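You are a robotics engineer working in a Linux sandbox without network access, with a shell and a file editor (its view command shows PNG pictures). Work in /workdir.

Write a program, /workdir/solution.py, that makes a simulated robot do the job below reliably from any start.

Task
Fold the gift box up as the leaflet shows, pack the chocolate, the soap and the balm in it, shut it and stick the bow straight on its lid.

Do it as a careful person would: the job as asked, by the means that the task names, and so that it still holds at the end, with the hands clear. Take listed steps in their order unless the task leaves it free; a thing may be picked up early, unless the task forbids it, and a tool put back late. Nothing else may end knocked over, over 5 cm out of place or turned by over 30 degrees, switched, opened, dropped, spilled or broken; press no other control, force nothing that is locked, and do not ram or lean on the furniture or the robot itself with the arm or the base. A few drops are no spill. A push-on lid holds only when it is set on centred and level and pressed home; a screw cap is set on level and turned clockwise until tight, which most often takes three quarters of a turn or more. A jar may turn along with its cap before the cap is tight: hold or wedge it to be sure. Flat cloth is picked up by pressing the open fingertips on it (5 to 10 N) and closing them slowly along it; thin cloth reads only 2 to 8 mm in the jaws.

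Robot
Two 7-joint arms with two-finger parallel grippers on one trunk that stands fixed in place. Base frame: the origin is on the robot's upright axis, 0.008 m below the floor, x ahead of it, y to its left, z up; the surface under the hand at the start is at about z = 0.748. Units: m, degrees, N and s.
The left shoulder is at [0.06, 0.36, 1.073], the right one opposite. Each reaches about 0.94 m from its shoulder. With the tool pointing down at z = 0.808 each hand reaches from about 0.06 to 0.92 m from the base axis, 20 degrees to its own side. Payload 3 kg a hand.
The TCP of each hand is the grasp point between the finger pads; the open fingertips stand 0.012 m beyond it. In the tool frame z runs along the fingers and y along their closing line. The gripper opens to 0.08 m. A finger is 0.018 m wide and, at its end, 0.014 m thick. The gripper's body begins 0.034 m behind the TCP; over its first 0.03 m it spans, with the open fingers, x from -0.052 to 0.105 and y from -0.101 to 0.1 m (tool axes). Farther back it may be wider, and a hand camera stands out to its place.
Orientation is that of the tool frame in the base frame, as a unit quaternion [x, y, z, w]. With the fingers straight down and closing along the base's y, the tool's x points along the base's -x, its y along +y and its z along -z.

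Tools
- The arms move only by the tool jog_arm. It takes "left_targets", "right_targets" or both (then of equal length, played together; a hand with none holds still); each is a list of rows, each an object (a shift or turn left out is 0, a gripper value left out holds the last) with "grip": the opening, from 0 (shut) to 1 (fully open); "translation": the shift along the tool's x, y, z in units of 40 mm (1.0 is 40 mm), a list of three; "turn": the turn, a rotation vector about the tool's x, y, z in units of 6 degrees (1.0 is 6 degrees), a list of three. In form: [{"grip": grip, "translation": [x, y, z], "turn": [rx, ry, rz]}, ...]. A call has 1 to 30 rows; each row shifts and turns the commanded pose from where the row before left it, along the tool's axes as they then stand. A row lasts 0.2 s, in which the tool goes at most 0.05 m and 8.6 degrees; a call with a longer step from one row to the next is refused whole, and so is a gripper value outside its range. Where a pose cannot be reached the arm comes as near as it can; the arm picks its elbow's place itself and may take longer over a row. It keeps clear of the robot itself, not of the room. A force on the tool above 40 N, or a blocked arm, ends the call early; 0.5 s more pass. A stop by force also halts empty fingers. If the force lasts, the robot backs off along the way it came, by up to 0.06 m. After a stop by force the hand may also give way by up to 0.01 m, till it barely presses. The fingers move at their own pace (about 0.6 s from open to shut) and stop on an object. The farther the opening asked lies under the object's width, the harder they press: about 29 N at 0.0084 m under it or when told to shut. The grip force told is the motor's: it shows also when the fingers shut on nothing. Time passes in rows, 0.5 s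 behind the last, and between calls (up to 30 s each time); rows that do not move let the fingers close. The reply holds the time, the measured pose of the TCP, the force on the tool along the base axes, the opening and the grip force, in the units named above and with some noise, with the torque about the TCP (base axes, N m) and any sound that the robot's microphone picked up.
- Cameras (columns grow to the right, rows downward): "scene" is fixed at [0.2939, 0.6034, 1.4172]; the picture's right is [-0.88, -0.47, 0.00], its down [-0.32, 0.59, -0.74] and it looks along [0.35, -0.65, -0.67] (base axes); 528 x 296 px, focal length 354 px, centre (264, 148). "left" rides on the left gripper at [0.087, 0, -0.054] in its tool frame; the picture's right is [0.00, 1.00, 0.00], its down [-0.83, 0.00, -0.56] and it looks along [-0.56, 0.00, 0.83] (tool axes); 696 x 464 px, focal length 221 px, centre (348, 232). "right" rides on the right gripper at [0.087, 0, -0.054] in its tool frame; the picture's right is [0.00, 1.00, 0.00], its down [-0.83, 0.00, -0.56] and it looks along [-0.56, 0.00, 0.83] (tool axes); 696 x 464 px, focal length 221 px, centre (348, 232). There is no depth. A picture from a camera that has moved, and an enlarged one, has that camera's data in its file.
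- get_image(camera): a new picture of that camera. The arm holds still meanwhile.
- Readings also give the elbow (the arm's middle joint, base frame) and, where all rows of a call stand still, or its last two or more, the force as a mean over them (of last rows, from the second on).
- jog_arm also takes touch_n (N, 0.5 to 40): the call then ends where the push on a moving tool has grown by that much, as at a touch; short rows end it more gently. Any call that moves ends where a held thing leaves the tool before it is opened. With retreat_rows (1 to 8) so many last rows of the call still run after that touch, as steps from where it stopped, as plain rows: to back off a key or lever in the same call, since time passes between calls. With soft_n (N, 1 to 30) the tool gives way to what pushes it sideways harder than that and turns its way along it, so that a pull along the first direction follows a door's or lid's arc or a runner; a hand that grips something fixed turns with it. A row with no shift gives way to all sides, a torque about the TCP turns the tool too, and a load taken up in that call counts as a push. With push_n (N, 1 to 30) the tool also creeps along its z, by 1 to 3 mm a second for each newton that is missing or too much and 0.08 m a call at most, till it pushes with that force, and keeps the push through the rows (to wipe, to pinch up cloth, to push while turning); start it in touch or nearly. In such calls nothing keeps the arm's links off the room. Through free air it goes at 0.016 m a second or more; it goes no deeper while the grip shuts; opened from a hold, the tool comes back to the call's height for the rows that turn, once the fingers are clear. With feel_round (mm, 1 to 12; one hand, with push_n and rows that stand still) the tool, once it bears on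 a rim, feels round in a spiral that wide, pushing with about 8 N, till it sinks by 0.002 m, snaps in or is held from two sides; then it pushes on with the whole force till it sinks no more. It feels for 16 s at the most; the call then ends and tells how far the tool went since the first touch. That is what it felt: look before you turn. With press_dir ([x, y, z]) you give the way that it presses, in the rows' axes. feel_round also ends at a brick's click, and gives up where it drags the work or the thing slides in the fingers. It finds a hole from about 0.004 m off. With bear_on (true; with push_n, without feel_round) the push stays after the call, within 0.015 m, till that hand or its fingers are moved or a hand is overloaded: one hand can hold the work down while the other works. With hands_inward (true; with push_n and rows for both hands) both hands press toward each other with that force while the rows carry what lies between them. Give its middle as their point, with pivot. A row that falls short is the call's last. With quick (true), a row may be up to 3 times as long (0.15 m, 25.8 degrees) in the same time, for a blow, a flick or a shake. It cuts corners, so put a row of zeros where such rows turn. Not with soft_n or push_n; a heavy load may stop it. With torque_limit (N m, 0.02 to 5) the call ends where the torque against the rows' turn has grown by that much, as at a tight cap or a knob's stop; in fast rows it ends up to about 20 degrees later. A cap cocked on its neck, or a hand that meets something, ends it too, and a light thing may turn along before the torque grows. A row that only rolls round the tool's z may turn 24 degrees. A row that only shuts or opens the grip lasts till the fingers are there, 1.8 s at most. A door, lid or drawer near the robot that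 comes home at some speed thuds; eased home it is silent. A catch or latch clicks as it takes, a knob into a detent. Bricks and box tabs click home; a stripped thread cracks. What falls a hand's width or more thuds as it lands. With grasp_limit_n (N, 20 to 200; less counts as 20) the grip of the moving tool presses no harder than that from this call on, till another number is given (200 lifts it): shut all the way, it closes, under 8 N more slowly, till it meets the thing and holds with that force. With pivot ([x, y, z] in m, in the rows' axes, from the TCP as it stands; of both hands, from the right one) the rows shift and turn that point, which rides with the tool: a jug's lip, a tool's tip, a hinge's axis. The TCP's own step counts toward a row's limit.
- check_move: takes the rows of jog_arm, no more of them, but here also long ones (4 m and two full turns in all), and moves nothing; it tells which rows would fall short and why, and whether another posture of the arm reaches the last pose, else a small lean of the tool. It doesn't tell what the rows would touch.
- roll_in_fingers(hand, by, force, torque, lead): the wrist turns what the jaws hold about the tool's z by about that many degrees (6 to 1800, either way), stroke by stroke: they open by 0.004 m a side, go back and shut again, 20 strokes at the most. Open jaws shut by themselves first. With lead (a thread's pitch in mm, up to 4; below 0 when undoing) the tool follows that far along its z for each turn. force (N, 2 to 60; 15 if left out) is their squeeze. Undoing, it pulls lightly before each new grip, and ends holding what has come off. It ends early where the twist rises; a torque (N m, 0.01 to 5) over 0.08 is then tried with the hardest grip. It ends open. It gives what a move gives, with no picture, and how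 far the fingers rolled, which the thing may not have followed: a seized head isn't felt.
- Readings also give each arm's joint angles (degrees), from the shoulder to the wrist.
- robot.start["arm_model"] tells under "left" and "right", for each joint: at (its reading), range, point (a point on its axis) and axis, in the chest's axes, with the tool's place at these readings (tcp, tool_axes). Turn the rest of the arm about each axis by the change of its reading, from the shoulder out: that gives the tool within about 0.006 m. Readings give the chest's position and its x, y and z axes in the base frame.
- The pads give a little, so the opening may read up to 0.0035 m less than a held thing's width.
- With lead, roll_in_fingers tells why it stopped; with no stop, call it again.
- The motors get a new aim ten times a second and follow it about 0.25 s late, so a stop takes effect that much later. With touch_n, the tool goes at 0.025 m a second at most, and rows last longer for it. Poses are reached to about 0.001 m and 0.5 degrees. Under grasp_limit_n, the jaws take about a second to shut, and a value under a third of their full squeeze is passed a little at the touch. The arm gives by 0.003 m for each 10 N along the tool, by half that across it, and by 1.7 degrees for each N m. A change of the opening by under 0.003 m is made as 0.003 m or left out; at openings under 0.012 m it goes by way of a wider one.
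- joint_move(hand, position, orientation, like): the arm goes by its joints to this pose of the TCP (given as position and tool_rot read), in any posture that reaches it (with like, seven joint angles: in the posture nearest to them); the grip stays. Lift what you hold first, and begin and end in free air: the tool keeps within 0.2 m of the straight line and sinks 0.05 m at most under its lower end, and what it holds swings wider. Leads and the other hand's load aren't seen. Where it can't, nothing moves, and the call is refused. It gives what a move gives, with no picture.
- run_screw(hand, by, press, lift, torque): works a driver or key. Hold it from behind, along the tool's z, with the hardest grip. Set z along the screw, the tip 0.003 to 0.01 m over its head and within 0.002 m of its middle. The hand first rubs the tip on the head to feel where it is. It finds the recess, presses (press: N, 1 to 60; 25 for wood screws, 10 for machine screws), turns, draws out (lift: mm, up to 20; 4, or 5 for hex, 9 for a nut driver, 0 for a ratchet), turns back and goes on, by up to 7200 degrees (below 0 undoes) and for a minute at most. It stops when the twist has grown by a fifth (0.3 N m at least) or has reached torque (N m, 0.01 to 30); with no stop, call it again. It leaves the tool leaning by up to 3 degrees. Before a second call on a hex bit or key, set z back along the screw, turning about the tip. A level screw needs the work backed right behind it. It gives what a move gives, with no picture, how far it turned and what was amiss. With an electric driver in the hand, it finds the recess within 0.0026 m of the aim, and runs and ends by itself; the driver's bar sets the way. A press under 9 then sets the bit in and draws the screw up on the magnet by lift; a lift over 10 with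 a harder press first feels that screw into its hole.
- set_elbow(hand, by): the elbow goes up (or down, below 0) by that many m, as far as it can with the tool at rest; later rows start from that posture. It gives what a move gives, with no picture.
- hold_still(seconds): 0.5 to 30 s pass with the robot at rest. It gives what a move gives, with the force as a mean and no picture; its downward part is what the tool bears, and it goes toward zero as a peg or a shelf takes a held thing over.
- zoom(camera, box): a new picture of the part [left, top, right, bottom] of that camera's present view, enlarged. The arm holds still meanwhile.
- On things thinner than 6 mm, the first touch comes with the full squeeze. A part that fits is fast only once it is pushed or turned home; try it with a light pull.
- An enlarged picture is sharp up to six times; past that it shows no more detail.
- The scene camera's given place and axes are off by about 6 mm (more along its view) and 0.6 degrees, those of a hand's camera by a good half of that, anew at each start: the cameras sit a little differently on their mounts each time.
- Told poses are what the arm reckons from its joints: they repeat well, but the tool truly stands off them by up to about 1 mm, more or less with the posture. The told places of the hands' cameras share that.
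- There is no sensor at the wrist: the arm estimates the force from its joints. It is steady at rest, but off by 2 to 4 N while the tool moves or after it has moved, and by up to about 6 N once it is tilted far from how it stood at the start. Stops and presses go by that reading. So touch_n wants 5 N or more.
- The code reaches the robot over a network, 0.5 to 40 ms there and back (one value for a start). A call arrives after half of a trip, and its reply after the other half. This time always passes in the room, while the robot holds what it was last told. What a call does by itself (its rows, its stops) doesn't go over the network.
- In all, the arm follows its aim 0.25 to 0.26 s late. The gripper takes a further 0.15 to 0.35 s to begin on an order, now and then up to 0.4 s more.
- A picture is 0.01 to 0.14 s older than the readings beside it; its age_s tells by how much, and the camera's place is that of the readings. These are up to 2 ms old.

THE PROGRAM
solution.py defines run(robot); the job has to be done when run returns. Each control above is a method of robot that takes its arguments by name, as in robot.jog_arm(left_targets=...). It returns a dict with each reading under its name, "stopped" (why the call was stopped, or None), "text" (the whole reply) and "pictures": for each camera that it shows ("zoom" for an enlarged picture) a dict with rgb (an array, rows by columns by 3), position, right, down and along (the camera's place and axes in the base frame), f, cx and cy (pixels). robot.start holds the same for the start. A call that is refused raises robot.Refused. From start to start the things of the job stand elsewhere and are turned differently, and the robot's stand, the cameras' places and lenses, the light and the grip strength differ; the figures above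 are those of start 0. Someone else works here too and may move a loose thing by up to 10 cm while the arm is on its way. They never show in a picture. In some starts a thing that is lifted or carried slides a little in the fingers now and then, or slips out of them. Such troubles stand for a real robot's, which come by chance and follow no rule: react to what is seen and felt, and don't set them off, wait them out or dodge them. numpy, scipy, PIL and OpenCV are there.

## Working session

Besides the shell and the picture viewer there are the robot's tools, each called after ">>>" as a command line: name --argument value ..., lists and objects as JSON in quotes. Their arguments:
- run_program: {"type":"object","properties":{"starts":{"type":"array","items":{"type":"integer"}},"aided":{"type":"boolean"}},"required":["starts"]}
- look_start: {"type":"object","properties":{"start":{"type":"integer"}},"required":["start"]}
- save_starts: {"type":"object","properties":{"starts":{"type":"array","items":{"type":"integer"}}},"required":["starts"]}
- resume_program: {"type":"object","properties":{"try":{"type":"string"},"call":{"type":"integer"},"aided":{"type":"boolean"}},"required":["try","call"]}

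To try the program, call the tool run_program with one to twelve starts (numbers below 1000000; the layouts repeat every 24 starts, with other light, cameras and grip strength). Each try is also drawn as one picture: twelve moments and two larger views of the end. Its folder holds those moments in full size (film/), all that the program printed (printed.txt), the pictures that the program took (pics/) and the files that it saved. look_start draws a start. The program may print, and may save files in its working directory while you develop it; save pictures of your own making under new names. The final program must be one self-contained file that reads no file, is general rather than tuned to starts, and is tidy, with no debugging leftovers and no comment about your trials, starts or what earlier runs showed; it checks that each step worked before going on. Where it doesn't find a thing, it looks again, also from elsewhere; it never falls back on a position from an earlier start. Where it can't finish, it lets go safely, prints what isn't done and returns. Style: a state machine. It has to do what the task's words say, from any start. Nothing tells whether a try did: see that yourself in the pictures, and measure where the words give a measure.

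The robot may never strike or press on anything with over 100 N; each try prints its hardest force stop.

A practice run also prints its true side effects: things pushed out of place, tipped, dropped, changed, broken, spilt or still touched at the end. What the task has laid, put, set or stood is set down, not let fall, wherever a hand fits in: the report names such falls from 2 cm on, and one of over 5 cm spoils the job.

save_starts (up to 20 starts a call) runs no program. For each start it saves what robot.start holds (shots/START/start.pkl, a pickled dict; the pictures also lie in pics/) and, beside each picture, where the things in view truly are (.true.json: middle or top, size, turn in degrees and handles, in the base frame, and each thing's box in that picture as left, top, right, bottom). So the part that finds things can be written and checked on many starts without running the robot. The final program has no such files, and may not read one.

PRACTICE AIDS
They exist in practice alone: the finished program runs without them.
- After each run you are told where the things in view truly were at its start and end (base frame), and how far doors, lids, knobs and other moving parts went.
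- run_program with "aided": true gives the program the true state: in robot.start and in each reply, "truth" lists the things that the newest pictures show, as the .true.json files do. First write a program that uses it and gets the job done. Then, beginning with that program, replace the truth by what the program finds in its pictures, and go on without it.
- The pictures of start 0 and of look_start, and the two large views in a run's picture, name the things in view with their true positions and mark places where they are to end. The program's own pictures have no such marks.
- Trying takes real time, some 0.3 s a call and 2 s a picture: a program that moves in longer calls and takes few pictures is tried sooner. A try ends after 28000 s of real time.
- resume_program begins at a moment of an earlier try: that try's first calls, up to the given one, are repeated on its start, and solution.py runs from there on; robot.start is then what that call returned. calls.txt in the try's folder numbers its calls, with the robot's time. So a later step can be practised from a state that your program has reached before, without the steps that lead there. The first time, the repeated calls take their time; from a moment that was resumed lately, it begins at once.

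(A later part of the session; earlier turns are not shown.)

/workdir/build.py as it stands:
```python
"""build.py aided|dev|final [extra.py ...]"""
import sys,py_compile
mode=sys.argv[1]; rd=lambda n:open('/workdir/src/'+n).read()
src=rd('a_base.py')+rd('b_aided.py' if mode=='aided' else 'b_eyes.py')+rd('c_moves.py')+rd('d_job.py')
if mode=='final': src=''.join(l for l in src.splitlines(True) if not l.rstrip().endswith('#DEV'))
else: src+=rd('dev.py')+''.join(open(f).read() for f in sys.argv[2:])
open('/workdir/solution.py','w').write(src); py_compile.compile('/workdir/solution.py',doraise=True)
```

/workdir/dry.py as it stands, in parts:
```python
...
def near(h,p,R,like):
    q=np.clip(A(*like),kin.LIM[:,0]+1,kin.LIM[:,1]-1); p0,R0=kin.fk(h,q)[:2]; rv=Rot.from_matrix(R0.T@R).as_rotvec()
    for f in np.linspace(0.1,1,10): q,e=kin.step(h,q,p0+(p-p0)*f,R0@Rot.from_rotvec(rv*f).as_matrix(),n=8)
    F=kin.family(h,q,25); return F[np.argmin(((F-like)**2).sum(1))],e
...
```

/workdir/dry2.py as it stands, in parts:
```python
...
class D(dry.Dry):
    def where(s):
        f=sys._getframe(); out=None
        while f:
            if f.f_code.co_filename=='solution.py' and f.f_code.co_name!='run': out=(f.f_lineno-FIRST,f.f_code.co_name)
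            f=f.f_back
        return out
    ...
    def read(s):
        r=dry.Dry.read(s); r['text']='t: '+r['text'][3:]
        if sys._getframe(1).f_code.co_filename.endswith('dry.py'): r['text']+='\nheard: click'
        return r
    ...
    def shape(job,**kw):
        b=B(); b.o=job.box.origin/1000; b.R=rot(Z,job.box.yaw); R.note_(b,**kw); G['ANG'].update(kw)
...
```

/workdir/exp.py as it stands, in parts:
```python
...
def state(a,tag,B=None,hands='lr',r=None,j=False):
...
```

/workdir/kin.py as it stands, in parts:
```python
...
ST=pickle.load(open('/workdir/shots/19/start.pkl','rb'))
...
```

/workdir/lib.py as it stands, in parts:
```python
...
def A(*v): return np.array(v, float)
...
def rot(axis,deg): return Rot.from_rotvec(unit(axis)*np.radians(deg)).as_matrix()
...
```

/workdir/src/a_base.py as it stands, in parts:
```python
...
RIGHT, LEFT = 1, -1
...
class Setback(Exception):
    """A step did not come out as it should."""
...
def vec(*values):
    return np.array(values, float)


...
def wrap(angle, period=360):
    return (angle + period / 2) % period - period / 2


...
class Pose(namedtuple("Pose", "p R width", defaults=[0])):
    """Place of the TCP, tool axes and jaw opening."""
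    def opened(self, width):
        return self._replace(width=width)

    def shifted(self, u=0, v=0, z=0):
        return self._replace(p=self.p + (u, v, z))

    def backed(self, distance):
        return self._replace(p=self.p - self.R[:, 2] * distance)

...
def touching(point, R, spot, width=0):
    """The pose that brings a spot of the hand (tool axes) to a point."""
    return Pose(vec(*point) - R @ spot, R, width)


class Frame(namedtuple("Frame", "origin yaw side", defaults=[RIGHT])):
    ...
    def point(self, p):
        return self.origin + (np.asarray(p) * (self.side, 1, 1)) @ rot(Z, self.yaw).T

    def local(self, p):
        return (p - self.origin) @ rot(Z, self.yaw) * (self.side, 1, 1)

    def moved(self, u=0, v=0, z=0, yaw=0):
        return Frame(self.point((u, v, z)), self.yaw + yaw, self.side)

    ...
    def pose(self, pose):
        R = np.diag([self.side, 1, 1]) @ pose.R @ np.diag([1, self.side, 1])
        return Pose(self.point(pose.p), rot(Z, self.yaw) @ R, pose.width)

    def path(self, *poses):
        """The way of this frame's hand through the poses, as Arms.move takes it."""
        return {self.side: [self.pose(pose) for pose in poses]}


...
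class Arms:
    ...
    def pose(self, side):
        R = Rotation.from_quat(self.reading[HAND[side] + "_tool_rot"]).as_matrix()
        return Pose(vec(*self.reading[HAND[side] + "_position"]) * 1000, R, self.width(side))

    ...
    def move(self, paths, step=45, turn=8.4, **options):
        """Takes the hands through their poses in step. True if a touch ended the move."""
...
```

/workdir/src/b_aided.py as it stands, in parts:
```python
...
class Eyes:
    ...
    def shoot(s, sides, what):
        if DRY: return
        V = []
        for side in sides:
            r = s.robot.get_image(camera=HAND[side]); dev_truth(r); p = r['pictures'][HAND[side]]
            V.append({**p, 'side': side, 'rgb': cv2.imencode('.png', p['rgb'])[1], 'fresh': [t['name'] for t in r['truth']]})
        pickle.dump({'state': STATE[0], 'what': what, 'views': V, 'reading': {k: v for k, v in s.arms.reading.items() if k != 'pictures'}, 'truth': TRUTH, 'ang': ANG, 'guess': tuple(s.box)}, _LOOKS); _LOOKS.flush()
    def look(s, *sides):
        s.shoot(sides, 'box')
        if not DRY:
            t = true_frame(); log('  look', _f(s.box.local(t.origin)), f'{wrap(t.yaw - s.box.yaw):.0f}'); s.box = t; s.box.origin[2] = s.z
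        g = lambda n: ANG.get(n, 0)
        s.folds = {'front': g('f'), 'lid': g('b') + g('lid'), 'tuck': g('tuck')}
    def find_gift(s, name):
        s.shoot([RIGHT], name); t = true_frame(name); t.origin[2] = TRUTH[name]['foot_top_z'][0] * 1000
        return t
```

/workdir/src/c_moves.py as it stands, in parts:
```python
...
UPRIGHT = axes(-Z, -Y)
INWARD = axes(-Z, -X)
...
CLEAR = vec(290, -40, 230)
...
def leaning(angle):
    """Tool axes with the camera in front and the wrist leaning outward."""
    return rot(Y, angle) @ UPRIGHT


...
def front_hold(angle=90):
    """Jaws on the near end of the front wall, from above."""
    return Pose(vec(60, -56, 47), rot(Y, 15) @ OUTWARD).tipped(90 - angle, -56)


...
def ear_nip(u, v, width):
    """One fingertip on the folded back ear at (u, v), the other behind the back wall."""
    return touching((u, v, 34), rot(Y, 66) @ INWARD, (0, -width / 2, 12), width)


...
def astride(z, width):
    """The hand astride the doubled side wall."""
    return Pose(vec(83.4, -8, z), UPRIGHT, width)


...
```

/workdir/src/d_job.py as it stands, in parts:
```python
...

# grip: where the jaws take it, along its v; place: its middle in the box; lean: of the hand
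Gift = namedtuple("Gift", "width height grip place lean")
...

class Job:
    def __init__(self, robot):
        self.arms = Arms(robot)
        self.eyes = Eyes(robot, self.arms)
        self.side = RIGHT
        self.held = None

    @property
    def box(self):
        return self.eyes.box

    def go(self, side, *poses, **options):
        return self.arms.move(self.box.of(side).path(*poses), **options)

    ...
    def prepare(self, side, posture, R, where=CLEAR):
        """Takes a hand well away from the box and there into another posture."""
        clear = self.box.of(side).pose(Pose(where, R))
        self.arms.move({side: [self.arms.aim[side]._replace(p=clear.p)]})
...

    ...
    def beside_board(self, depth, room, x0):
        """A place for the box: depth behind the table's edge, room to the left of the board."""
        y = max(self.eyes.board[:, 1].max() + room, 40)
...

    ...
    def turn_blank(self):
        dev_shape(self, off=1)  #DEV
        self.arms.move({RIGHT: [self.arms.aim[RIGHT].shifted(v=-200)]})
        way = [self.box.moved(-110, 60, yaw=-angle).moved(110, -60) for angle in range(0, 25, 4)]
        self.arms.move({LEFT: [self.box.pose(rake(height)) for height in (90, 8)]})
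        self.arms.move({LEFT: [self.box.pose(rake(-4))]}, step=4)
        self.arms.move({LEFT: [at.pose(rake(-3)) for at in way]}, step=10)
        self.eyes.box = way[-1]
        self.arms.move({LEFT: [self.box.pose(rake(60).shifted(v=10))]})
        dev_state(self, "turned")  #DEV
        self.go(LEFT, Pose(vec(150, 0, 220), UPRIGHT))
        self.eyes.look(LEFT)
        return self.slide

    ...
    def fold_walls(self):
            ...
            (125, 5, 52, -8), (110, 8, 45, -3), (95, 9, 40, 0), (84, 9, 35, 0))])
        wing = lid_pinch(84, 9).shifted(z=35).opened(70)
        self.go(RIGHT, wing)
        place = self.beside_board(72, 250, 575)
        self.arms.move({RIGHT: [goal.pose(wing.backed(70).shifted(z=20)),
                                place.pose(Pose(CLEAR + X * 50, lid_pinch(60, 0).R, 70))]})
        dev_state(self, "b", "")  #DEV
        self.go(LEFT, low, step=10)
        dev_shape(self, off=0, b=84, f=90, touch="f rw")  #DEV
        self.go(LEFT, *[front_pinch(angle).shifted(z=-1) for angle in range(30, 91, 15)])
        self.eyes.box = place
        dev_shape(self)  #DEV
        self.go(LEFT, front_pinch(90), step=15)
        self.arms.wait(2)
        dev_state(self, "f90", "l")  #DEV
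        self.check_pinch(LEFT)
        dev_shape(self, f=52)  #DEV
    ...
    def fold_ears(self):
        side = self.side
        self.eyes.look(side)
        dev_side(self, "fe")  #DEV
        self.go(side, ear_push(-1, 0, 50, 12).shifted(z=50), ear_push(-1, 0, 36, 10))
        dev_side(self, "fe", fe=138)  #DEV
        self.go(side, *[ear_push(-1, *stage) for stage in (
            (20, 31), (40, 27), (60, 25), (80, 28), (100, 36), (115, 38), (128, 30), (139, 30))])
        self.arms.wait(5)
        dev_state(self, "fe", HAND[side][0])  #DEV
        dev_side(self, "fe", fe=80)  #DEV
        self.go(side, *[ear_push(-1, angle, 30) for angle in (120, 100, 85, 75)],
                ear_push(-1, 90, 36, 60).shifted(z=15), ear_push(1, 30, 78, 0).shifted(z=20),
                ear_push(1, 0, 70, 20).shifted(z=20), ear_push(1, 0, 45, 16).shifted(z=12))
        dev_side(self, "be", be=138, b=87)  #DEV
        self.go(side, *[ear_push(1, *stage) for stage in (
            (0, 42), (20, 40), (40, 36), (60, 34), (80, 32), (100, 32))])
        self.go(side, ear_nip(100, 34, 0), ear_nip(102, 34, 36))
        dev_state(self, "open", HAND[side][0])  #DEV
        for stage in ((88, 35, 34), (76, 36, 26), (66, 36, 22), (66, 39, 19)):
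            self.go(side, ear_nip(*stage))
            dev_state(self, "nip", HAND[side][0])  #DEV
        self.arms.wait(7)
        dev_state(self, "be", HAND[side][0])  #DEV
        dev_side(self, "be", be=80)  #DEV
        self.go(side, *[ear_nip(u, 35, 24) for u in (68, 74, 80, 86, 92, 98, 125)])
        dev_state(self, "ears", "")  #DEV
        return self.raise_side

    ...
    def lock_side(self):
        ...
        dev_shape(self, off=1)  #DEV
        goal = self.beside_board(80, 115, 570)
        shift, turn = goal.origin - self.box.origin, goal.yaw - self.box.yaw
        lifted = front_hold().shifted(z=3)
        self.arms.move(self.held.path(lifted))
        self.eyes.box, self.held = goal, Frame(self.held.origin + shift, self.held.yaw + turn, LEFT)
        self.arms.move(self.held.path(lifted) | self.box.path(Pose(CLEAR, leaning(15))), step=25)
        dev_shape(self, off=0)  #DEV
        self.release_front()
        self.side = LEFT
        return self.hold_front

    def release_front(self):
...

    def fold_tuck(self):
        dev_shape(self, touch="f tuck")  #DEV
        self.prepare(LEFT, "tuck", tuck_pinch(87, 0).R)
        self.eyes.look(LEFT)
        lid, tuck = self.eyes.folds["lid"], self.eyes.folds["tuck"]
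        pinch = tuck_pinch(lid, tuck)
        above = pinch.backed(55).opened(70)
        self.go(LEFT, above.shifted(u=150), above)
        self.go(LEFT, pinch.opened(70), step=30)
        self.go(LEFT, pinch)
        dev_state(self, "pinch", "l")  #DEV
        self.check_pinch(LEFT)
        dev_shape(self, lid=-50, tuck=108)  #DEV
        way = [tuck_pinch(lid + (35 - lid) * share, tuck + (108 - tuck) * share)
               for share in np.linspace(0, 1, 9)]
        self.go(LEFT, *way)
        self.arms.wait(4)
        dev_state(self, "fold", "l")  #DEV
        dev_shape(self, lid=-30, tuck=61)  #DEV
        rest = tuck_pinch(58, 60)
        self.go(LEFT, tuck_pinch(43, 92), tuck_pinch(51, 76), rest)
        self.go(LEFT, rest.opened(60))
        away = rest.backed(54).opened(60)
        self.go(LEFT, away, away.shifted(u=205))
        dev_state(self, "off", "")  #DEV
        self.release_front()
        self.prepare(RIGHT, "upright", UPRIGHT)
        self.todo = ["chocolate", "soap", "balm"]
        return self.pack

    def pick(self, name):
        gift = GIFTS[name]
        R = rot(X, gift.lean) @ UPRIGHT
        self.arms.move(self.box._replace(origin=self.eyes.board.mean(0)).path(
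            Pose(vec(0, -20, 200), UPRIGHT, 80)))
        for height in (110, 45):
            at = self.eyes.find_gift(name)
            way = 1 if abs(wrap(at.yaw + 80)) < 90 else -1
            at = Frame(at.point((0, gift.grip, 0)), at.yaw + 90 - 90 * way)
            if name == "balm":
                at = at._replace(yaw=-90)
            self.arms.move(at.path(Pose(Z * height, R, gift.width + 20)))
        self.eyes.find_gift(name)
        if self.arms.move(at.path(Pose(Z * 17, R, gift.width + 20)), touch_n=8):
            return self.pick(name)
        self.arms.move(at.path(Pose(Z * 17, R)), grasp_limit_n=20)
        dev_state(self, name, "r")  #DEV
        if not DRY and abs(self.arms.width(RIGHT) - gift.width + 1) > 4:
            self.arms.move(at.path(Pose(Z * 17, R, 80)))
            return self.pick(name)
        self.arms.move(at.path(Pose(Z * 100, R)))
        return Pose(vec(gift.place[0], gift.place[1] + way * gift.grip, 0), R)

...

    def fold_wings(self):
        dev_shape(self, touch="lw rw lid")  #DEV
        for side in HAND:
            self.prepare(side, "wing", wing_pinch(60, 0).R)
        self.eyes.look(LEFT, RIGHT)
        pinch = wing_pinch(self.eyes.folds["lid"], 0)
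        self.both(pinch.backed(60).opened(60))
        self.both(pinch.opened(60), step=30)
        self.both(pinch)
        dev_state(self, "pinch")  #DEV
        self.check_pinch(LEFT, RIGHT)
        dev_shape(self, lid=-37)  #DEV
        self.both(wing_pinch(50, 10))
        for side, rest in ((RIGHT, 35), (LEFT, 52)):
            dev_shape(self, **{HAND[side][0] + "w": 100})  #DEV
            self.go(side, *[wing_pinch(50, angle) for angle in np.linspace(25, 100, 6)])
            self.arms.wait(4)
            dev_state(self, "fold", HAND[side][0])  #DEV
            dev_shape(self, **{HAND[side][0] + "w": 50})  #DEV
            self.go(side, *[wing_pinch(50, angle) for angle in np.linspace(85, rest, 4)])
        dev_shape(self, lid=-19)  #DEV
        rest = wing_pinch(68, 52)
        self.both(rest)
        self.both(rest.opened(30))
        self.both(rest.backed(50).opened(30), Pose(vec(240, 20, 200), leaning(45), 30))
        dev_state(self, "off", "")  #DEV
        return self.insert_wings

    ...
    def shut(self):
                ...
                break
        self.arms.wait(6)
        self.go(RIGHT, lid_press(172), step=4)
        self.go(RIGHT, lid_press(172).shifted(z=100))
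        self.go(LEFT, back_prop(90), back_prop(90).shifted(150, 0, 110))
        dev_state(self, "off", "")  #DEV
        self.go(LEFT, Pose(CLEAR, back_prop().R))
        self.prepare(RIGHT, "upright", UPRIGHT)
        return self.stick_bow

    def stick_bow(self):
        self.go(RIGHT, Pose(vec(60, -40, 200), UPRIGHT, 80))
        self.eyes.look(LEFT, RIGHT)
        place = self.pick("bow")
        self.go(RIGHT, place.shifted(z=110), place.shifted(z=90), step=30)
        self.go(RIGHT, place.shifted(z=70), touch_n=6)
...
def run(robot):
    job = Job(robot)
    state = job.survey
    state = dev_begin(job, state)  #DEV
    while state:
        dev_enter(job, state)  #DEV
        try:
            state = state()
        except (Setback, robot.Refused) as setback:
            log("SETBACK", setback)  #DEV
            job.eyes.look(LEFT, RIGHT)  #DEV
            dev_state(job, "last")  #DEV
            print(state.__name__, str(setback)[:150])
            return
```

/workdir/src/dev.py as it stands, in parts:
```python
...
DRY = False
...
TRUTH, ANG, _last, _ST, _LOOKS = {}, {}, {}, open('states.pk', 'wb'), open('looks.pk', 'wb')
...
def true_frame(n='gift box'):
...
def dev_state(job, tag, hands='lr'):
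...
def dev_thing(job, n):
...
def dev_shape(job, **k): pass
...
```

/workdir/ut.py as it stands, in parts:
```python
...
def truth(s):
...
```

```bash
cd /workdir && python3 - <<'E'
import ut,numpy as np
from lib import *
for k in range(24):
    T=ut.truth(k)
    if not all(n in T for n in('chocolate','soap','balm','bow')): print(k,'missing',[n for n in('chocolate','soap','balm','bow') if n not in T]); continue
    c=T['chocolate']; R=rot(Z,c['yaw']); o=np.array(c['centre'])*1000-R@A(43.5,-69.5,0)
    cs=np.array([o+R@A(a*85,b*140,0) for a in(-1,1) for b in(-1,1)])
    print(k,'board',o[:2].round(),c['yaw'],'ymax',cs[:,1].max().round(),*[f"{n[:4]}{tuple(int(x) for x in ((np.array(T[n]['centre'])*1000-o)@R)[:2])}{int(T[n]['yaw']-c['yaw'])}" for n in('soap','balm','bow')], 'leaf',[int(x*1000) for x in T['leaflet']['centre'][:2]] if 'leaflet' in T else [n for n in T if 'gift' not in n][4:])
E
```

```text
0 board [ 587. -263.] -2.0 ymax -120.0 soap(-42, -85)0 balm(-43, 9)0 bow(29, 85)0 leaf []
1 board [ 667. -148.] 100.0 ymax -40.0 soap(-42, -84)0 balm(-41, 10)0 bow(31, 84)0 leaf []
2 board [632. -51.] -95.0 ymax 46.0 soap(-42, -85)0 balm(-42, 10)0 bow(29, 85)0 leaf []
3 board [ 660. -173.] -82.0 ymax -70.0 soap(-42, -84)0 balm(-42, 10)0 bow(30, 84)0 leaf []
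4 board [ 650. -143.] -105.0 ymax -25.0 soap(-42, -85)0 balm(-42, 9)0 bow(29, 85)0 leaf []
5 board [ 642. -135.] -80.0 ymax -27.0 soap(-42, -84)0 balm(-41, 10)0 bow(32, 84)0 leaf []
6 board [ 690. -270.] -97.0 ymax -169.0 soap(-42, -85)0 balm(-42, 9)0 bow(29, 85)0 leaf []
7 board [ 651. -107.] -94.0 ymax -13.0 soap(-42, -84)0 balm(-43, 10)0 bow(29, 85)0 leaf []
8 board [ 625. -214.] -113.0 ymax -81.0 soap(-42, -84)0 balm(-42, 11)0 bow(30, 85)0 leaf []
9 board [ 619. -151.] -92.0 ymax -61.0 soap(-43, -84)0 balm(-42, 10)0 bow(31, 85)0 leaf []
10 board [ 625. -123.] -83.0 ymax -22.0 soap(-42, -84)0 balm(-43, 10)0 bow(29, 86)0 leaf []
11 board [ 661. -173.] -81.0 ymax -67.0 soap(-43, -85)0 balm(-43, 10)0 bow(29, 85)0 leaf []
12 board [ 676. -193.] -87.0 ymax -101.0 soap(-42, -85)0 balm(-42, 10)0 bow(29, 85)0 leaf []
13 board [ 670. -132.] -96.0 ymax -33.0 soap(-42, -83)0 balm(-42, 10)0 bow(31, 86)0 leaf []
14 board [ 640. -117.] -89.0 ymax -30.0 soap(-41, -85)1 balm(-43, 10)0 bow(29, 85)0 leaf []
15 board [ 683. -117.] -93.0 ymax -25.0 soap(-41, -83)0 balm(-41, 11)0 bow(31, 86)0 leaf []
16 board [ 665. -213.] -94.0 ymax -119.0 soap(-42, -84)0 balm(-42, 10)0 bow(30, 85)0 leaf []
17 board [ 660. -203.] -85.0 ymax -106.0 soap(-43, -84)0 balm(-42, 11)0 bow(31, 86)0 leaf []
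18 board [ 698. -100.] 77.0 ymax 15.0 soap(-43, -84)0 balm(-43, 9)0 bow(29, 85)0 leaf []
19 board [ 688. -264.] -71.0 ymax -138.0 soap(-42, -84)0 balm(-42, 10)0 bow(31, 85)0 leaf []
20 board [ 705. -120.] -83.0 ymax -19.0 soap(-43, -85)0 balm(-43, 10)0 bow(30, 85)0 leaf []
21 board [ 693. -141.] -82.0 ymax -38.0 soap(-42, -84)0 balm(-43, 10)0 bow(29, 84)0 leaf []
22 board [ 742. -145.] -83.0 ymax -44.0 soap(-42, -84)0 balm(-42, 10)0 bow(30, 85)0 leaf []
23 board [690. -96.] 95.0 ymax 0.0 soap(-43, -85)0 balm(-42, 10)0 bow(29, 85)0 leaf []
```

```bash
cd /workdir && python3 - <<'E'
p='src/d_job.py'; s=open(p).read()
a=s.index('''        dev_shape(self, off=1)  #DEV
        goal = self.beside_board(80, 115, 570)'''); b=s.index('''    def fold_tuck''')
s=s[:a]+'''        self.go(RIGHT, Pose(CLEAR + X * 60, leaning(15)))
        self.put_down(self.beside_board(80, 115, 570))
        self.side = LEFT
        return self.hold_front

    def put_down(self, goal):
        """The hand on the front wall takes the box to a new place and lets go."""
        dev_shape(self, off=1)  #DEV
        lifted = front_hold().shifted(z=3)
        self.arms.move(self.held.path(lifted))
        held = self.held._replace(origin=self.held.origin + goal.origin - self.box.origin,
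                                  yaw=self.held.yaw + goal.yaw - self.box.yaw)
        self.arms.move(held.path(lifted, front_hold()), step=25)
        self.eyes.box, self.held = goal, None
        dev_shape(self, off=0)  #DEV
        self.arms.move(held.path(front_hold().opened(40)))
        self.arms.move(held.path(front_hold().backed(90).opened(40)))

'''+s[b:]
s=s.replace('''        self.release_front()
        self.prepare(RIGHT, "upright", UPRIGHT)''','''        self.put_down(self.beside_board(80, 205, 570))
        self.prepare(RIGHT, "upright", UPRIGHT)''')
s=s.replace("away.shifted(u=205))","away.shifted(u=260))")
open(p,'w').write(s)
E
python3 dry2.py -g 2>&1 | awk '$1>=186' | grep -v "lock_side" | cut -c1-260
```

```text
186 fold_ears l.block/table:10(s22 x24) r.block/table:10(s16 x24)
188 fold_ears l.block/table:11(s22 x24) l.cam/lw:-4(s5 x24) r.block/table:11(s16 x24) r.cam/rw:-4(s19 x24)
191 fold_ears l.block/table:11(s22 x24) l.body/lw:2(s22 x24) l.brk/lw:-3(s1 x24) l.cam/lid:1(s5 x24) l.cam/lw:-4(s1 x24) r.block/table:11(s16 x24) r.body/rw:2(s8 x24) r.brk/rw:-3(s16 x24) r.cam/lid:1(s6 x24) r.cam/rw:-4(s6 x24)
196 fold_ears l.block/table:11(s22 x24) l.body/lw:3(s22 x24) l.brk/lw:-1(s5 x24) l.cam/lid:2(s22 x24) l.cam/lw:1(s5 x24) r.block/table:11(s16 x24) r.body/rw:3(s8 x24) r.brk/rw:-1(s19 x24) r.cam/lid:2(s8 x24) r.cam/rw:1(s6 x24)
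207 raise_side r.block/table:25(s1 x24)
210 raise_side r.block/table:28(s1 x24)
298 fold_tuck l.body/tuck:4(s7 x24)
338 pack r.SHORT:-42(s2 x1)
340 pack r.SHORT:-49(s2 x1) r.block/lid:3(s9 x24) r.body/li:4(s0 x24) r.body/lo:4(s0 x24) r.body/lt:4(s0 x24) r.body/ri:3(s0 x24) r.body/ro:3(s0 x24) r.body/rt:3(s0 x24)
343 pack r.SHORT:-49(s2 x1) r.block/lid:3(s9 x24) r.body/li:4(s0 x24) r.body/lo:4(s0 x24) r.body/lt:4(s0 x24) r.body/ri:3(s0 x24) r.body/ro:3(s0 x24) r.body/rt:3(s0 x24)
344 pack r.SHORT:-4(s2 x1)
356 fold_wings r.block/table:20(s2 x1) r.body/table:-25(s2 x1) r.f-k/table:-11(s2 x1) r.f-t/table:-7(s2 x1)
359 fold_wings rJ2:6(s2 x6)
360 fold_wings lJ2:7(s19 x10) rJ2:4(s2 x18)
361 fold_wings lJ2:7(s19 x10) rJ2:4(s2 x18)
365 fold_wings rJ2:6(s2 x2)
419 shut l.f+/lbe:-0(s6 x24)
t 423
```

```bash
cd /workdir && python3 - <<'E'
p='src/c_moves.py'; s=open(p).read()
s=s.replace("    return touching((u, v, 34), rot(Y, 66) @ INWARD, (0, -width / 2, 12), width)","    R = rot(Y, 66) @ INWARD @ rot(Z, -10)\n    return touching((u, v, 34), R, (0, -width / 2, 12), width)")
open(p,'w').write(s)
p='src/d_job.py'; s=open(p).read()
s=s.replace("((88, 35, 34), (76, 36, 26), (66, 36, 22), (66, 39, 19))","((88, 35, 34), (76, 38, 26), (66, 39, 22), (66, 42, 19))")
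s=s.replace("ear_nip(u, 35, 24)","ear_nip(u, 36, 24)")
s=s.replace('dev_shape(self, off=0, b=84, f=90, touch="f rw")','dev_shape(self, off=0, b=84, lid=9, f=90, touch="f rw")')
s=s.replace("beside_board(80, 205, 570)","beside_board(80, 160, 570)")
open(p,'w').write(s)
E
python3 dry2.py -g 2>&1 | awk '$1>=140' | cut -c1-200
```

```text
142 fold_walls l.f+/rfe:-1(s21 x2)
160 hold_front r.body/lid:4(s15 x24) r.body/tuck:-0(s1 x24)
161 hold_front r.body/lid:2(s10 x24) r.body/rw:2(s10 x24) r.body/tuck:-2(s15 x24)
162 hold_front r.body/lid:4(s10 x24) r.body/rw:4(s10 x24) r.body/tuck:4(s10 x24)
166 hold_front r.body/lid:4(s10 x24) r.body/rw:4(s10 x24) r.body/tuck:5(s10 x24)
186 fold_ears l.block/table:10(s22 x24) r.block/table:10(s16 x24)
188 fold_ears l.block/table:8(s5 x24) l.cam/lw:-2(s1 x24) r.block/table:8(s16 x24) r.cam/rw:-2(s19 x24)
191 fold_ears l.block/table:10(s5 x24) l.body/lw:-1(s22 x24) l.brk/lw:-5(s18 x24) l.cam/lid:1(s18 x24) l.cam/lw:-3(s18 x24) r.block/table:10(s16 x24) r.body/rw:-1(s17 x24) r.brk/rw:-5(s19 x24) r.cam/l
196 fold_ears l.block/table:10(s5 x24) l.body/lw:-0(s23 x24) l.brk/lw:-2(s18 x24) l.cam/lid:4(s18 x24) l.cam/lw:0(s18 x24) r.block/table:10(s16 x24) r.body/rw:-0(s8 x24) r.brk/rw:-2(s19 x24) r.cam/lid
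207 raise_side r.block/table:25(s19 x24)
210 raise_side r.block/table:28(s19 x24)
240 lock_side l.body/o.block:4(s1 x24) r.body/o.block:4(s16 x24)
241 lock_side l.body/o.block:4(s1 x24) r.body/o.block:4(s16 x24)
243 lock_side l.body/lfe:3(s4 x24) l.body/li:-3(s4 x24) l.body/lo:-0(s4 x24) l.body/lt:-3(s4 x24) l.body/o.block:4(s1 x24) r.body/o.block:4(s16 x24) r.body/rfe:3(s1 x24) r.body/ri:-3(s1 x24) r.body/ro
246 lock_side l.body/lfe:2(s4 x24) l.body/li:-6(s4 x24) l.body/lo:-3(s4 x24) l.body/lt:-6(s4 x24) l.body/o.block:4(s1 x24) r.body/o.block:4(s16 x24) r.body/rfe:2(s8 x24) r.body/ri:-6(s1 x24) r.body/ro
251 lock_side l.block/lid:4(s5 x24) l.block/lw:4(s5 x24) l.block/tuck:2(s5 x24) l.body/li:4(s4 x24) l.body/lt:4(s4 x24) l.body/o.block:4(s1 x24) r.block/lid:4(s6 x24) r.block/rw:4(s6 x24) r.block/tuck
261 lock_side l.body/lid:2(s8 x24) l.body/lw:2(s8 x24) l.body/tuck:-1(s8 x24)
298 fold_tuck l.body/tuck:4(s20 x24)
335 pack r.body/rw:-20(s12 x16)
338 pack r.body/rw:4(s23 x3)
340 pack r.block/lid:3(s0 x24) r.body/li:4(s0 x24) r.body/lo:4(s0 x24) r.body/lt:4(s0 x24) r.body/ri:3(s0 x24) r.body/ro:3(s0 x24) r.body/rt:3(s0 x24)
343 pack r.block/lid:3(s0 x24) r.body/li:4(s0 x24) r.body/lo:4(s0 x24) r.body/lt:4(s0 x24) r.body/ri:3(s0 x24) r.body/ro:3(s0 x24) r.body/rt:3(s0 x24)
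359 fold_wings rJ2:7(s2 x1)
360 fold_wings lJ2:7(s9 x19) rJ2:5(s2 x16)
361 fold_wings lJ2:7(s9 x19) rJ2:5(s2 x16)
365 fold_wings rJ2:7(s2 x1)
419 shut l.f+/lbe:-0(s0 x24)
t 422
```

```bash
cd /workdir && python3 - <<'E'
import kin,json
print([ [round(x) for x in r] for r in kin.ST['arm_model']['right']['range']])
import ut
T=ut.truth(0)
for n in T:
    if 'gift box ' not in n or 'inside' in n: print(n,{k:v for k,v in T[n].items() if k!='name'})
E
ls runs/054_start19/pics runs/053_start19/pics; ls runs | head -5; ls runs/001*/pics runs/002*/pics | head -40
```

```text
[[-164, 164], [-99, 99], [-164, 164], [6, 174], [-164, 164], [-33, 179], [-209, 119]]
gift box {'centre': [0.557, 0.116, 0.749], 'size': [0.171, 0.112, 0.002], 'yaw': -117.0, 'tilt': 0, 'foot_top_z': [0.748, 0.75], 'box': [567, 96, 696, 221]}
chocolate {'centre': [0.628, -0.334, 0.764], 'size': [0.042, 0.085, 0.016], 'yaw': -2.0, 'tilt': 0, 'foot_top_z': [0.756, 0.772], 'box': [302, 201, 360, 230]}
gift box inside {'top': [0.56, 0.114, 0.75], 'size': [0.132, 0.086], 'yaw': -117.0}
soap {'centre': [0.541, -0.347, 0.765], 'size': [0.054, 0.049, 0.018], 'yaw': -2.0, 'tilt': 0, 'foot_top_z': [0.756, 0.774], 'box': [300, 137, 338, 181]}
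balm {'centre': [0.544, -0.252, 0.764], 'size': [0.046, 0.046, 0.017], 'yaw': -2.0, 'tilt': 0, 'foot_top_z': [0.756, 0.773], 'box': [373, 143, 409, 180]}
bow {'centre': [0.619, -0.179, 0.767], 'size': [0.047, 0.047, 0.022], 'yaw': -2.0, 'tilt': 0, 'foot_top_z': [0.756, 0.778], 'box': [418, 198, 448, 225]}
gift board {'centre': [0.587, -0.263, 0.752], 'size': [0.17, 0.28, 0.008], 'yaw': -2.0, 'tilt': 0, 'foot_top_z': [0.748, 0.756], 'box': [275, 121, 495, 237]}
runs/054_start19/pics:
286_zoom.json
286_zoom.png
003_start0
004_start0
005_start1
006_start19
007_start19ls: cannot access 'runs/053_start19/pics': No such file or directory
ls: cannot access 'runs/001*/pics': No such file or directory
ls: cannot access 'runs/002*/pics': No such file or directory
```

```bash
cd /workdir && python3 - <<'E'
import cv2,numpy as np
a=cv2.imread('runs/054_start19/pics/286_zoom.png'); print(a.shape)
b=cv2.imread('shots/0/pics/000_right.png')[115:245,270:500]
b=cv2.resize(b,None,fx=3,fy=3,interpolation=cv2.INTER_CUBIC)
a=cv2.resize(a,(int(a.shape[1]*390/a.shape[0]),390))
cv2.imwrite('tmp/m.png',np.hstack([a,b]))
E
ls runs/005_start1/pics runs/004_start0/pics | head -30
```

```text
(464, 696, 3)
runs/004_start0/pics:
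000_left.json
000_left.png
000_right.json
000_right.png
000_scene.json
000_scene.png
002_left.json
002_left.png
003_zoom.json
003_zoom.png
004_zoom.json
004_zoom.png
005_zoom.json
005_zoom.png
006_zoom.json
006_zoom.png
007_zoom.json
007_zoom.png
008_zoom.json
008_zoom.png
009_right.json
009_right.png
010_zoom.json
010_zoom.png
011_zoom.json
011_zoom.png
012_zoom.json
012_zoom.png
013_zoom.json
```

View /workdir/tmp/m.png

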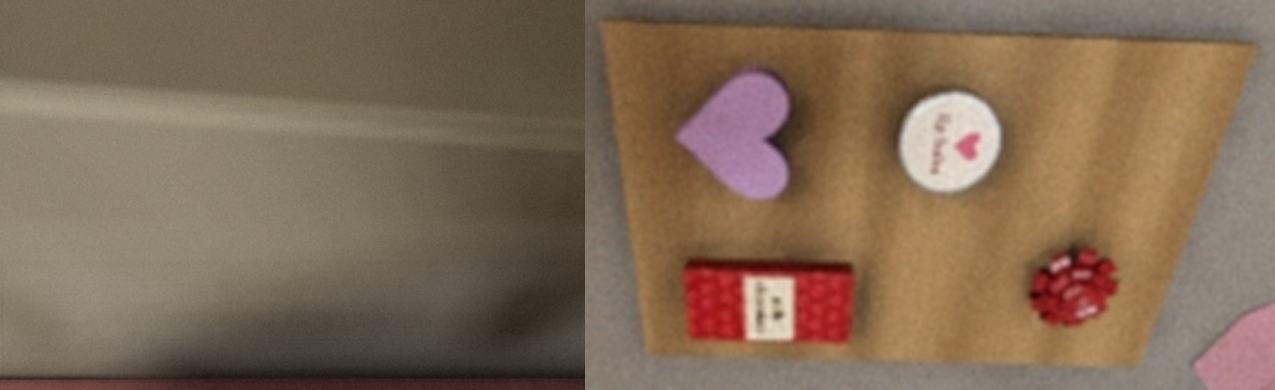

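```bash
cd /workdir && python3 - <<'E'
p='src/d_job.py'; s=open(p).read()
a=s.index('''    def pick(self, name):'''); b=s.index('''    def fold_wings''')
s=s[:a]+'''    def grasp(self, name):
        """The frame in which to take a gift, and how far the box is in the hand's way there."""
        gift, at = GIFTS[name], self.eyes.gifts[name]
        palm = vec(*[(u, v, 0) for u in np.linspace(-104, 104, 9) for v in (-32, 32)],
                   (0, -110, 0), (0, 54, 0))
        fingers = vec(*[(u * (gift.width / 2 + 18), 0, 0) for u in (-1, 1)])
        others = [other.point((0, v, 0)) for key, other in self.eyes.gifts.items()
                  if key != name and key in self.todo
                  for v in np.linspace(-1, 1, 3) * (GIFTS[key].length - GIFTS[key].width) / 2]
        options = []
        for turn in range(0, 360, gift.period):
            frame = at.moved(v=gift.grip, yaw=turn)
            twists = [wrap(frame.yaw + 90)] + [wrap(turn, 180)] * (name == "bow")
            if not all(TWIST[0] <= twist <= TWIST[1] for twist in twists):
                continue
            u, v, _ = self.box.local(frame.point(palm)).T
            overlap = np.max((np.where(v < 65, 92, 136) - u) * (v > -62) * (v < 135))
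            gap = min([99] + [np.linalg.norm(frame.point(fingers) - other, axis=1).min()
                              for other in others])
            cost = max(overlap, 0) + 5 * max(38 - gap, 0) + 0.05 * abs(twists[0])
            options.append((cost, frame._replace(yaw=twists[0] - 90), overlap))
        return min(options, key=lambda option: option[0])[1:]

    def make_room(self):
        self.go(RIGHT, astride(110, 40).shifted(u=60, v=-12), astride(110, 40).shifted(v=-12))
        self.eyes.look(RIGHT)
        hold, distance = astride(50, 0).shifted(v=-12), self.grasp(self.todo[0])[1] + 8
        self.go(RIGHT, hold.opened(40), step=20)
        self.go(RIGHT, hold)
        self.eyes.box = self.box.moved(-distance)
        dev_shape(self, off=1)  #DEV
        self.go(RIGHT, hold, step=15)
        dev_shape(self, off=0, touch="ri rt ro rfe rbe")  #DEV
        self.go(RIGHT, hold.opened(40))
        self.go(RIGHT, hold.shifted(z=70).opened(40))
        return self.pick_gift

    def pick_gift(self):
        name = self.todo[0]
        gift = GIFTS[name]
        R, wide = rot(X, gift.lean) @ UPRIGHT, gift.width + 20
        self.go(RIGHT, Pose(vec(60, -40, 200), UPRIGHT, 80))
        self.eyes.look(LEFT, RIGHT)
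        self.arms.move(self.box._replace(origin=self.eyes.board.mean(0)).path(
            Pose(vec(0, -20, 200), UPRIGHT, 80)))
        for height in (110, 45):
            self.eyes.find_gift(name)
            frame, overlap = self.grasp(name)
            if overlap > 0:
                return self.make_room
            self.arms.move(frame.path(Pose(Z * height, R, wide)))
        self.eyes.find_gift(name)
        if np.linalg.norm(self.grasp(name)[0].origin - frame.origin) > 8:
            raise Setback(f"the {name} has moved")
        frame = self.grasp(name)[0]
        if self.arms.move(frame.path(Pose(Z * 17, R, wide)), touch_n=8):
            raise Setback(f"the fingers met something beside the {name}")
        self.arms.move(frame.path(Pose(Z * 17, R)), grasp_limit_n=20)
        dev_state(self, name, "r")  #DEV
        self.check_held(name)
        self.arms.move(frame.path(Pose(Z * 100, R)))
        self.check_held(name)
        self.twist = wrap(frame.yaw - self.eyes.gifts[name].yaw)
        return self.stick_bow if name == "bow" else self.pack_gift

    def check_held(self, name):
        if DRY: return  #DEV
        if abs(self.arms.width(RIGHT) - GIFTS[name].width + 1) > 4:
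            raise Setback(f"the {name} is not in the hand")

    def pack_gift(self):
        name = self.todo[0]
        gift = GIFTS[name]
        u, v = gift.place[0], gift.place[1] + gift.grip * np.cos(np.radians(self.twist))
        low = Pose(vec(u, v, 29 + gift.lean / 4), rot(X, gift.lean) @ UPRIGHT)
        above = low._replace(p=vec(u, min(v, -10), 105))
        self.go(RIGHT, above._replace(p=vec(200, -10, 105)), above, step=30)
        self.check_held(name)
        self.go(RIGHT, low.shifted(z=26), low.shifted(z=8), step=30)
        self.go(RIGHT, low, step=3)
        dev_state(self, "down", "r")  #DEV
        width = self.arms.width(RIGHT) + 5
        self.go(RIGHT, low.opened(width))
        self.go(RIGHT, low.shifted(z=21).opened(width), above.opened(width), grasp_limit_n=200)
        dev_thing(self, name)  #DEV
        self.todo.pop(0)
        if self.todo[0] != "bow":
            return self.pick_gift
        self.go(RIGHT, Pose(vec(60, -40, 200), UPRIGHT, 80))
        self.eyes.look(LEFT, RIGHT)
        return self.fold_wings

'''+s[b:]
s=s.replace('''        self.todo = ["chocolate", "soap", "balm"]
        return self.pack
''','''        return self.pick_gift
''')
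s=s.replace('''        self.held = None

    @property''','''        self.held = None
        self.todo = list(GIFTS)
        self.twist = 0

    @property''')
s=s.replace('''        return self.stick_bow

    def stick_bow(self):
        self.go(RIGHT, Pose(vec(60, -40, 200), UPRIGHT, 80))
        self.eyes.look(LEFT, RIGHT)
        place = self.pick("bow")
''','''        return self.pick_gift

    def stick_bow(self):
        twist = self.twist if TWIST[0] <= self.twist <= TWIST[1] else wrap(self.twist, 180)
        place = Pose(vec(*GIFTS["bow"].place, 0), rot(Z, twist) @ UPRIGHT)
''')
a=s.index('# grip: where'); b=s.index('class Job')
s=s[:a]+'''# period: the turn after which the jaws fit it again; grip: where they take it, along its v;
# place: its middle in the box's frame; lean: of the hand that takes it
Gift = namedtuple("Gift", "width length height period grip place lean")
GIFTS = {
    "chocolate": Gift(42, 85, 16, 180, 0, (-30.5, 4), 0),
    "soap": Gift(54, 49, 18, 180, 10, (23, -22), 0),
    "balm": Gift(46, 46, 17, 10, 0, (27, 27), 8),
    "bow": Gift(47, 47, 22, 10, 0, (21, 0), 0),
}
# How far the upright right hand can turn either way.
TWIST = (-60, 120)


'''+s[b:]
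open(p,'w').write(s)
p='src/b_aided.py'; s=open(p).read()
a=s.index("        s.shoot([RIGHT], name)")
s=s[:a]+'''        s.shoot([RIGHT], name); s.gifts = {}
        for n in ('chocolate', 'soap', 'balm', 'bow'):
            t = true_frame(n); t.origin[2] = TRUTH[n]['foot_top_z'][0] * 1000; s.gifts[n] = t


'''
open(p,'w').write(s)
E
cat > tmp/tw.py <<'E'
import sys; sys.path.insert(0,'/workdir')
from lib import *
import kin,dry
R0=frame(-Z,x=-X)
for p in [(0.55,-0.1),(0.65,-0.25),(0.78,-0.18),(0.55,-0.35),(0.57,0.15),(0.8,-0.03)]:
    print(p,end=' ')
    for tw in (-120,-90,-60,0,60,90,120):
        q=np.array((-69,50,94,130,-55,67,54),float)
        for f in np.linspace(0,1,12): q,e=dry.near('right',A(*p,0.78),rot(Z,tw*f)@R0,q)
        print(f'{tw}:J7={q[6]:.0f}'+('!' if e>0.002 else ''),end=' ')
    print()
E
python3 tmp/tw.py
```

```text
(0.55, -0.1) -120:J7=118 -90:J7=119 -60:J7=119 0:J7=73 60:J7=13 90:J7=-17 120:J7=-46 
(0.65, -0.25) -120:J7=118 -90:J7=119 -60:J7=110 0:J7=51 60:J7=-8 90:J7=-38 120:J7=-67 
(0.78, -0.18) -120:J7=119 -90:J7=119 -60:J7=100 0:J7=41 60:J7=-19 90:J7=-49 120:J7=-79 
(0.55, -0.35) -120:J7=119 -90:J7=119 -60:J7=110 0:J7=50 60:J7=-9 90:J7=-39 120:J7=-69 
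(0.57, 0.15) -120:J7=118! -90:J7=119 -60:J7=119 0:J7=75 60:J7=15 90:J7=-15 120:J7=-45 
(0.8, -0.03) -120:J7=119! -90:J7=116! -60:J7=87! 0:J7=28! 60:J7=-30! 90:J7=-62! 120:J7=-91! 
```

```bash
cd /workdir && python3 - <<'E'
p='src/d_job.py'; s=open(p).read()
s=s.replace("TWIST = (-60, 120)","TWIST = (-40, 140)").replace('Gift(47, 47, 22, 10,','Gift(47, 47, 22, 180,')
s=s.replace('''            twists = [wrap(frame.yaw + 90)] + [wrap(turn, 180)] * (name == "bow")
            if not all(TWIST[0] <= twist <= TWIST[1] for twist in twists):
''','''            twist = wrap(frame.yaw + 90)
            if not TWIST[0] <= twist <= TWIST[1]:
''').replace("twists[0]","twist")
s=s.replace('''        twist = self.twist if TWIST[0] <= self.twist <= TWIST[1] else wrap(self.twist, 180)
        place = Pose(vec(*GIFTS["bow"].place, 0), rot(Z, twist) @ UPRIGHT)
''','''        place = Pose(vec(*GIFTS["bow"].place, 0), UPRIGHT)
''')
a=s.index("    def make_room"); b=s.index("    def pick_gift")
s=s[:a]+'''    def make_room(self):
        distance = self.grasp(self.todo[0])[1] + 8
        push = Pose(vec(100.5, 0, 45), UPRIGHT)
        self.go(RIGHT, push.shifted(u=50, z=80), push.shifted(u=12, z=40), push.shifted(u=10))
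        self.eyes.box = self.box.moved(-distance)
        dev_shape(self)  #DEV
        self.go(RIGHT, push, step=8)
        self.go(RIGHT, push.shifted(u=12), push.shifted(u=12, z=80))
        return self.pick_gift

'''+s[b:]
s=s.replace('''            print(state.__name__, str(setback)[:150])
            return''','''            print(state.__name__, str(setback)[:150])
            if state == job.pick_gift and job.arms.reading["t"] < 520:  #DEV
                here = job.arms.pose(RIGHT).opened(75)  #DEV
                job.arms.move({RIGHT: [here, here, here, here.shifted(z=100)]})  #DEV
                continue  #DEV
            return''')
open(p,'w').write(s)
E
python3 dry2.py -g 2>&1 | awk '$1>=300' | cut -c1-200; python3 build.py aided
```

```text
303 fold_tuck l.body/tuck:4(s20 x24)
341 make_room r.f+/ri:-0(s22 x6) r.f+/ro:-4(s22 x6) r.f+/rt:-4(s22 x6)
358 pick_gift r.body/rw:-3(s2 x2)
363 pick_gift r.body/rw:-4(s2 x2)
365 pick_gift r.body/rw:-4(s2 x2)
368 pick_gift r.body/rw:-2(s2 x2)
384 pack_gift r.body/rw:3(s20 x1)
387 pack_gift r.block/lid:3(s0 x24) r.body/li:4(s0 x24) r.body/lo:4(s0 x24) r.body/lt:4(s0 x24) r.body/ri:3(s0 x24) r.body/ro:3(s0 x24) r.body/rt:3(s0 x24)
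390 pack_gift r.block/lid:3(s0 x24) r.body/li:4(s0 x24) r.body/lo:4(s0 x24) r.body/lt:4(s0 x24) r.body/ri:3(s0 x24) r.body/ro:3(s0 x24) r.body/rt:3(s0 x24)
406 fold_wings rJ2:7(s2 x2)
407 fold_wings lJ2:7(s9 x19) rJ2:5(s2 x16)
408 fold_wings lJ2:7(s9 x19) rJ2:5(s2 x16)
412 fold_wings rJ2:7(s2 x2)
466 shut l.f+/lbe:-0(s0 x24)
t 423
```

```bash
cd /workdir && sed -i 's/vec(100.5, 0, 45)/vec(105, 0, 45)/; s/np.where(v < 65, 92, 136) - u) \* (v > -62) \* (v < 135)/np.where(v < 55, 92, 138) - u) * (v > -62) * (v < 170)/' src/d_job.py && python3 dry2.py -g 2 1 18 23 2>&1 | grep -E "pick|room" | cut -c1-200; python3 build.py aided
```

```text
341 make_room r.f+/ro:-0(s2 x3) r.f+/rt:-0(s2 x3)
```

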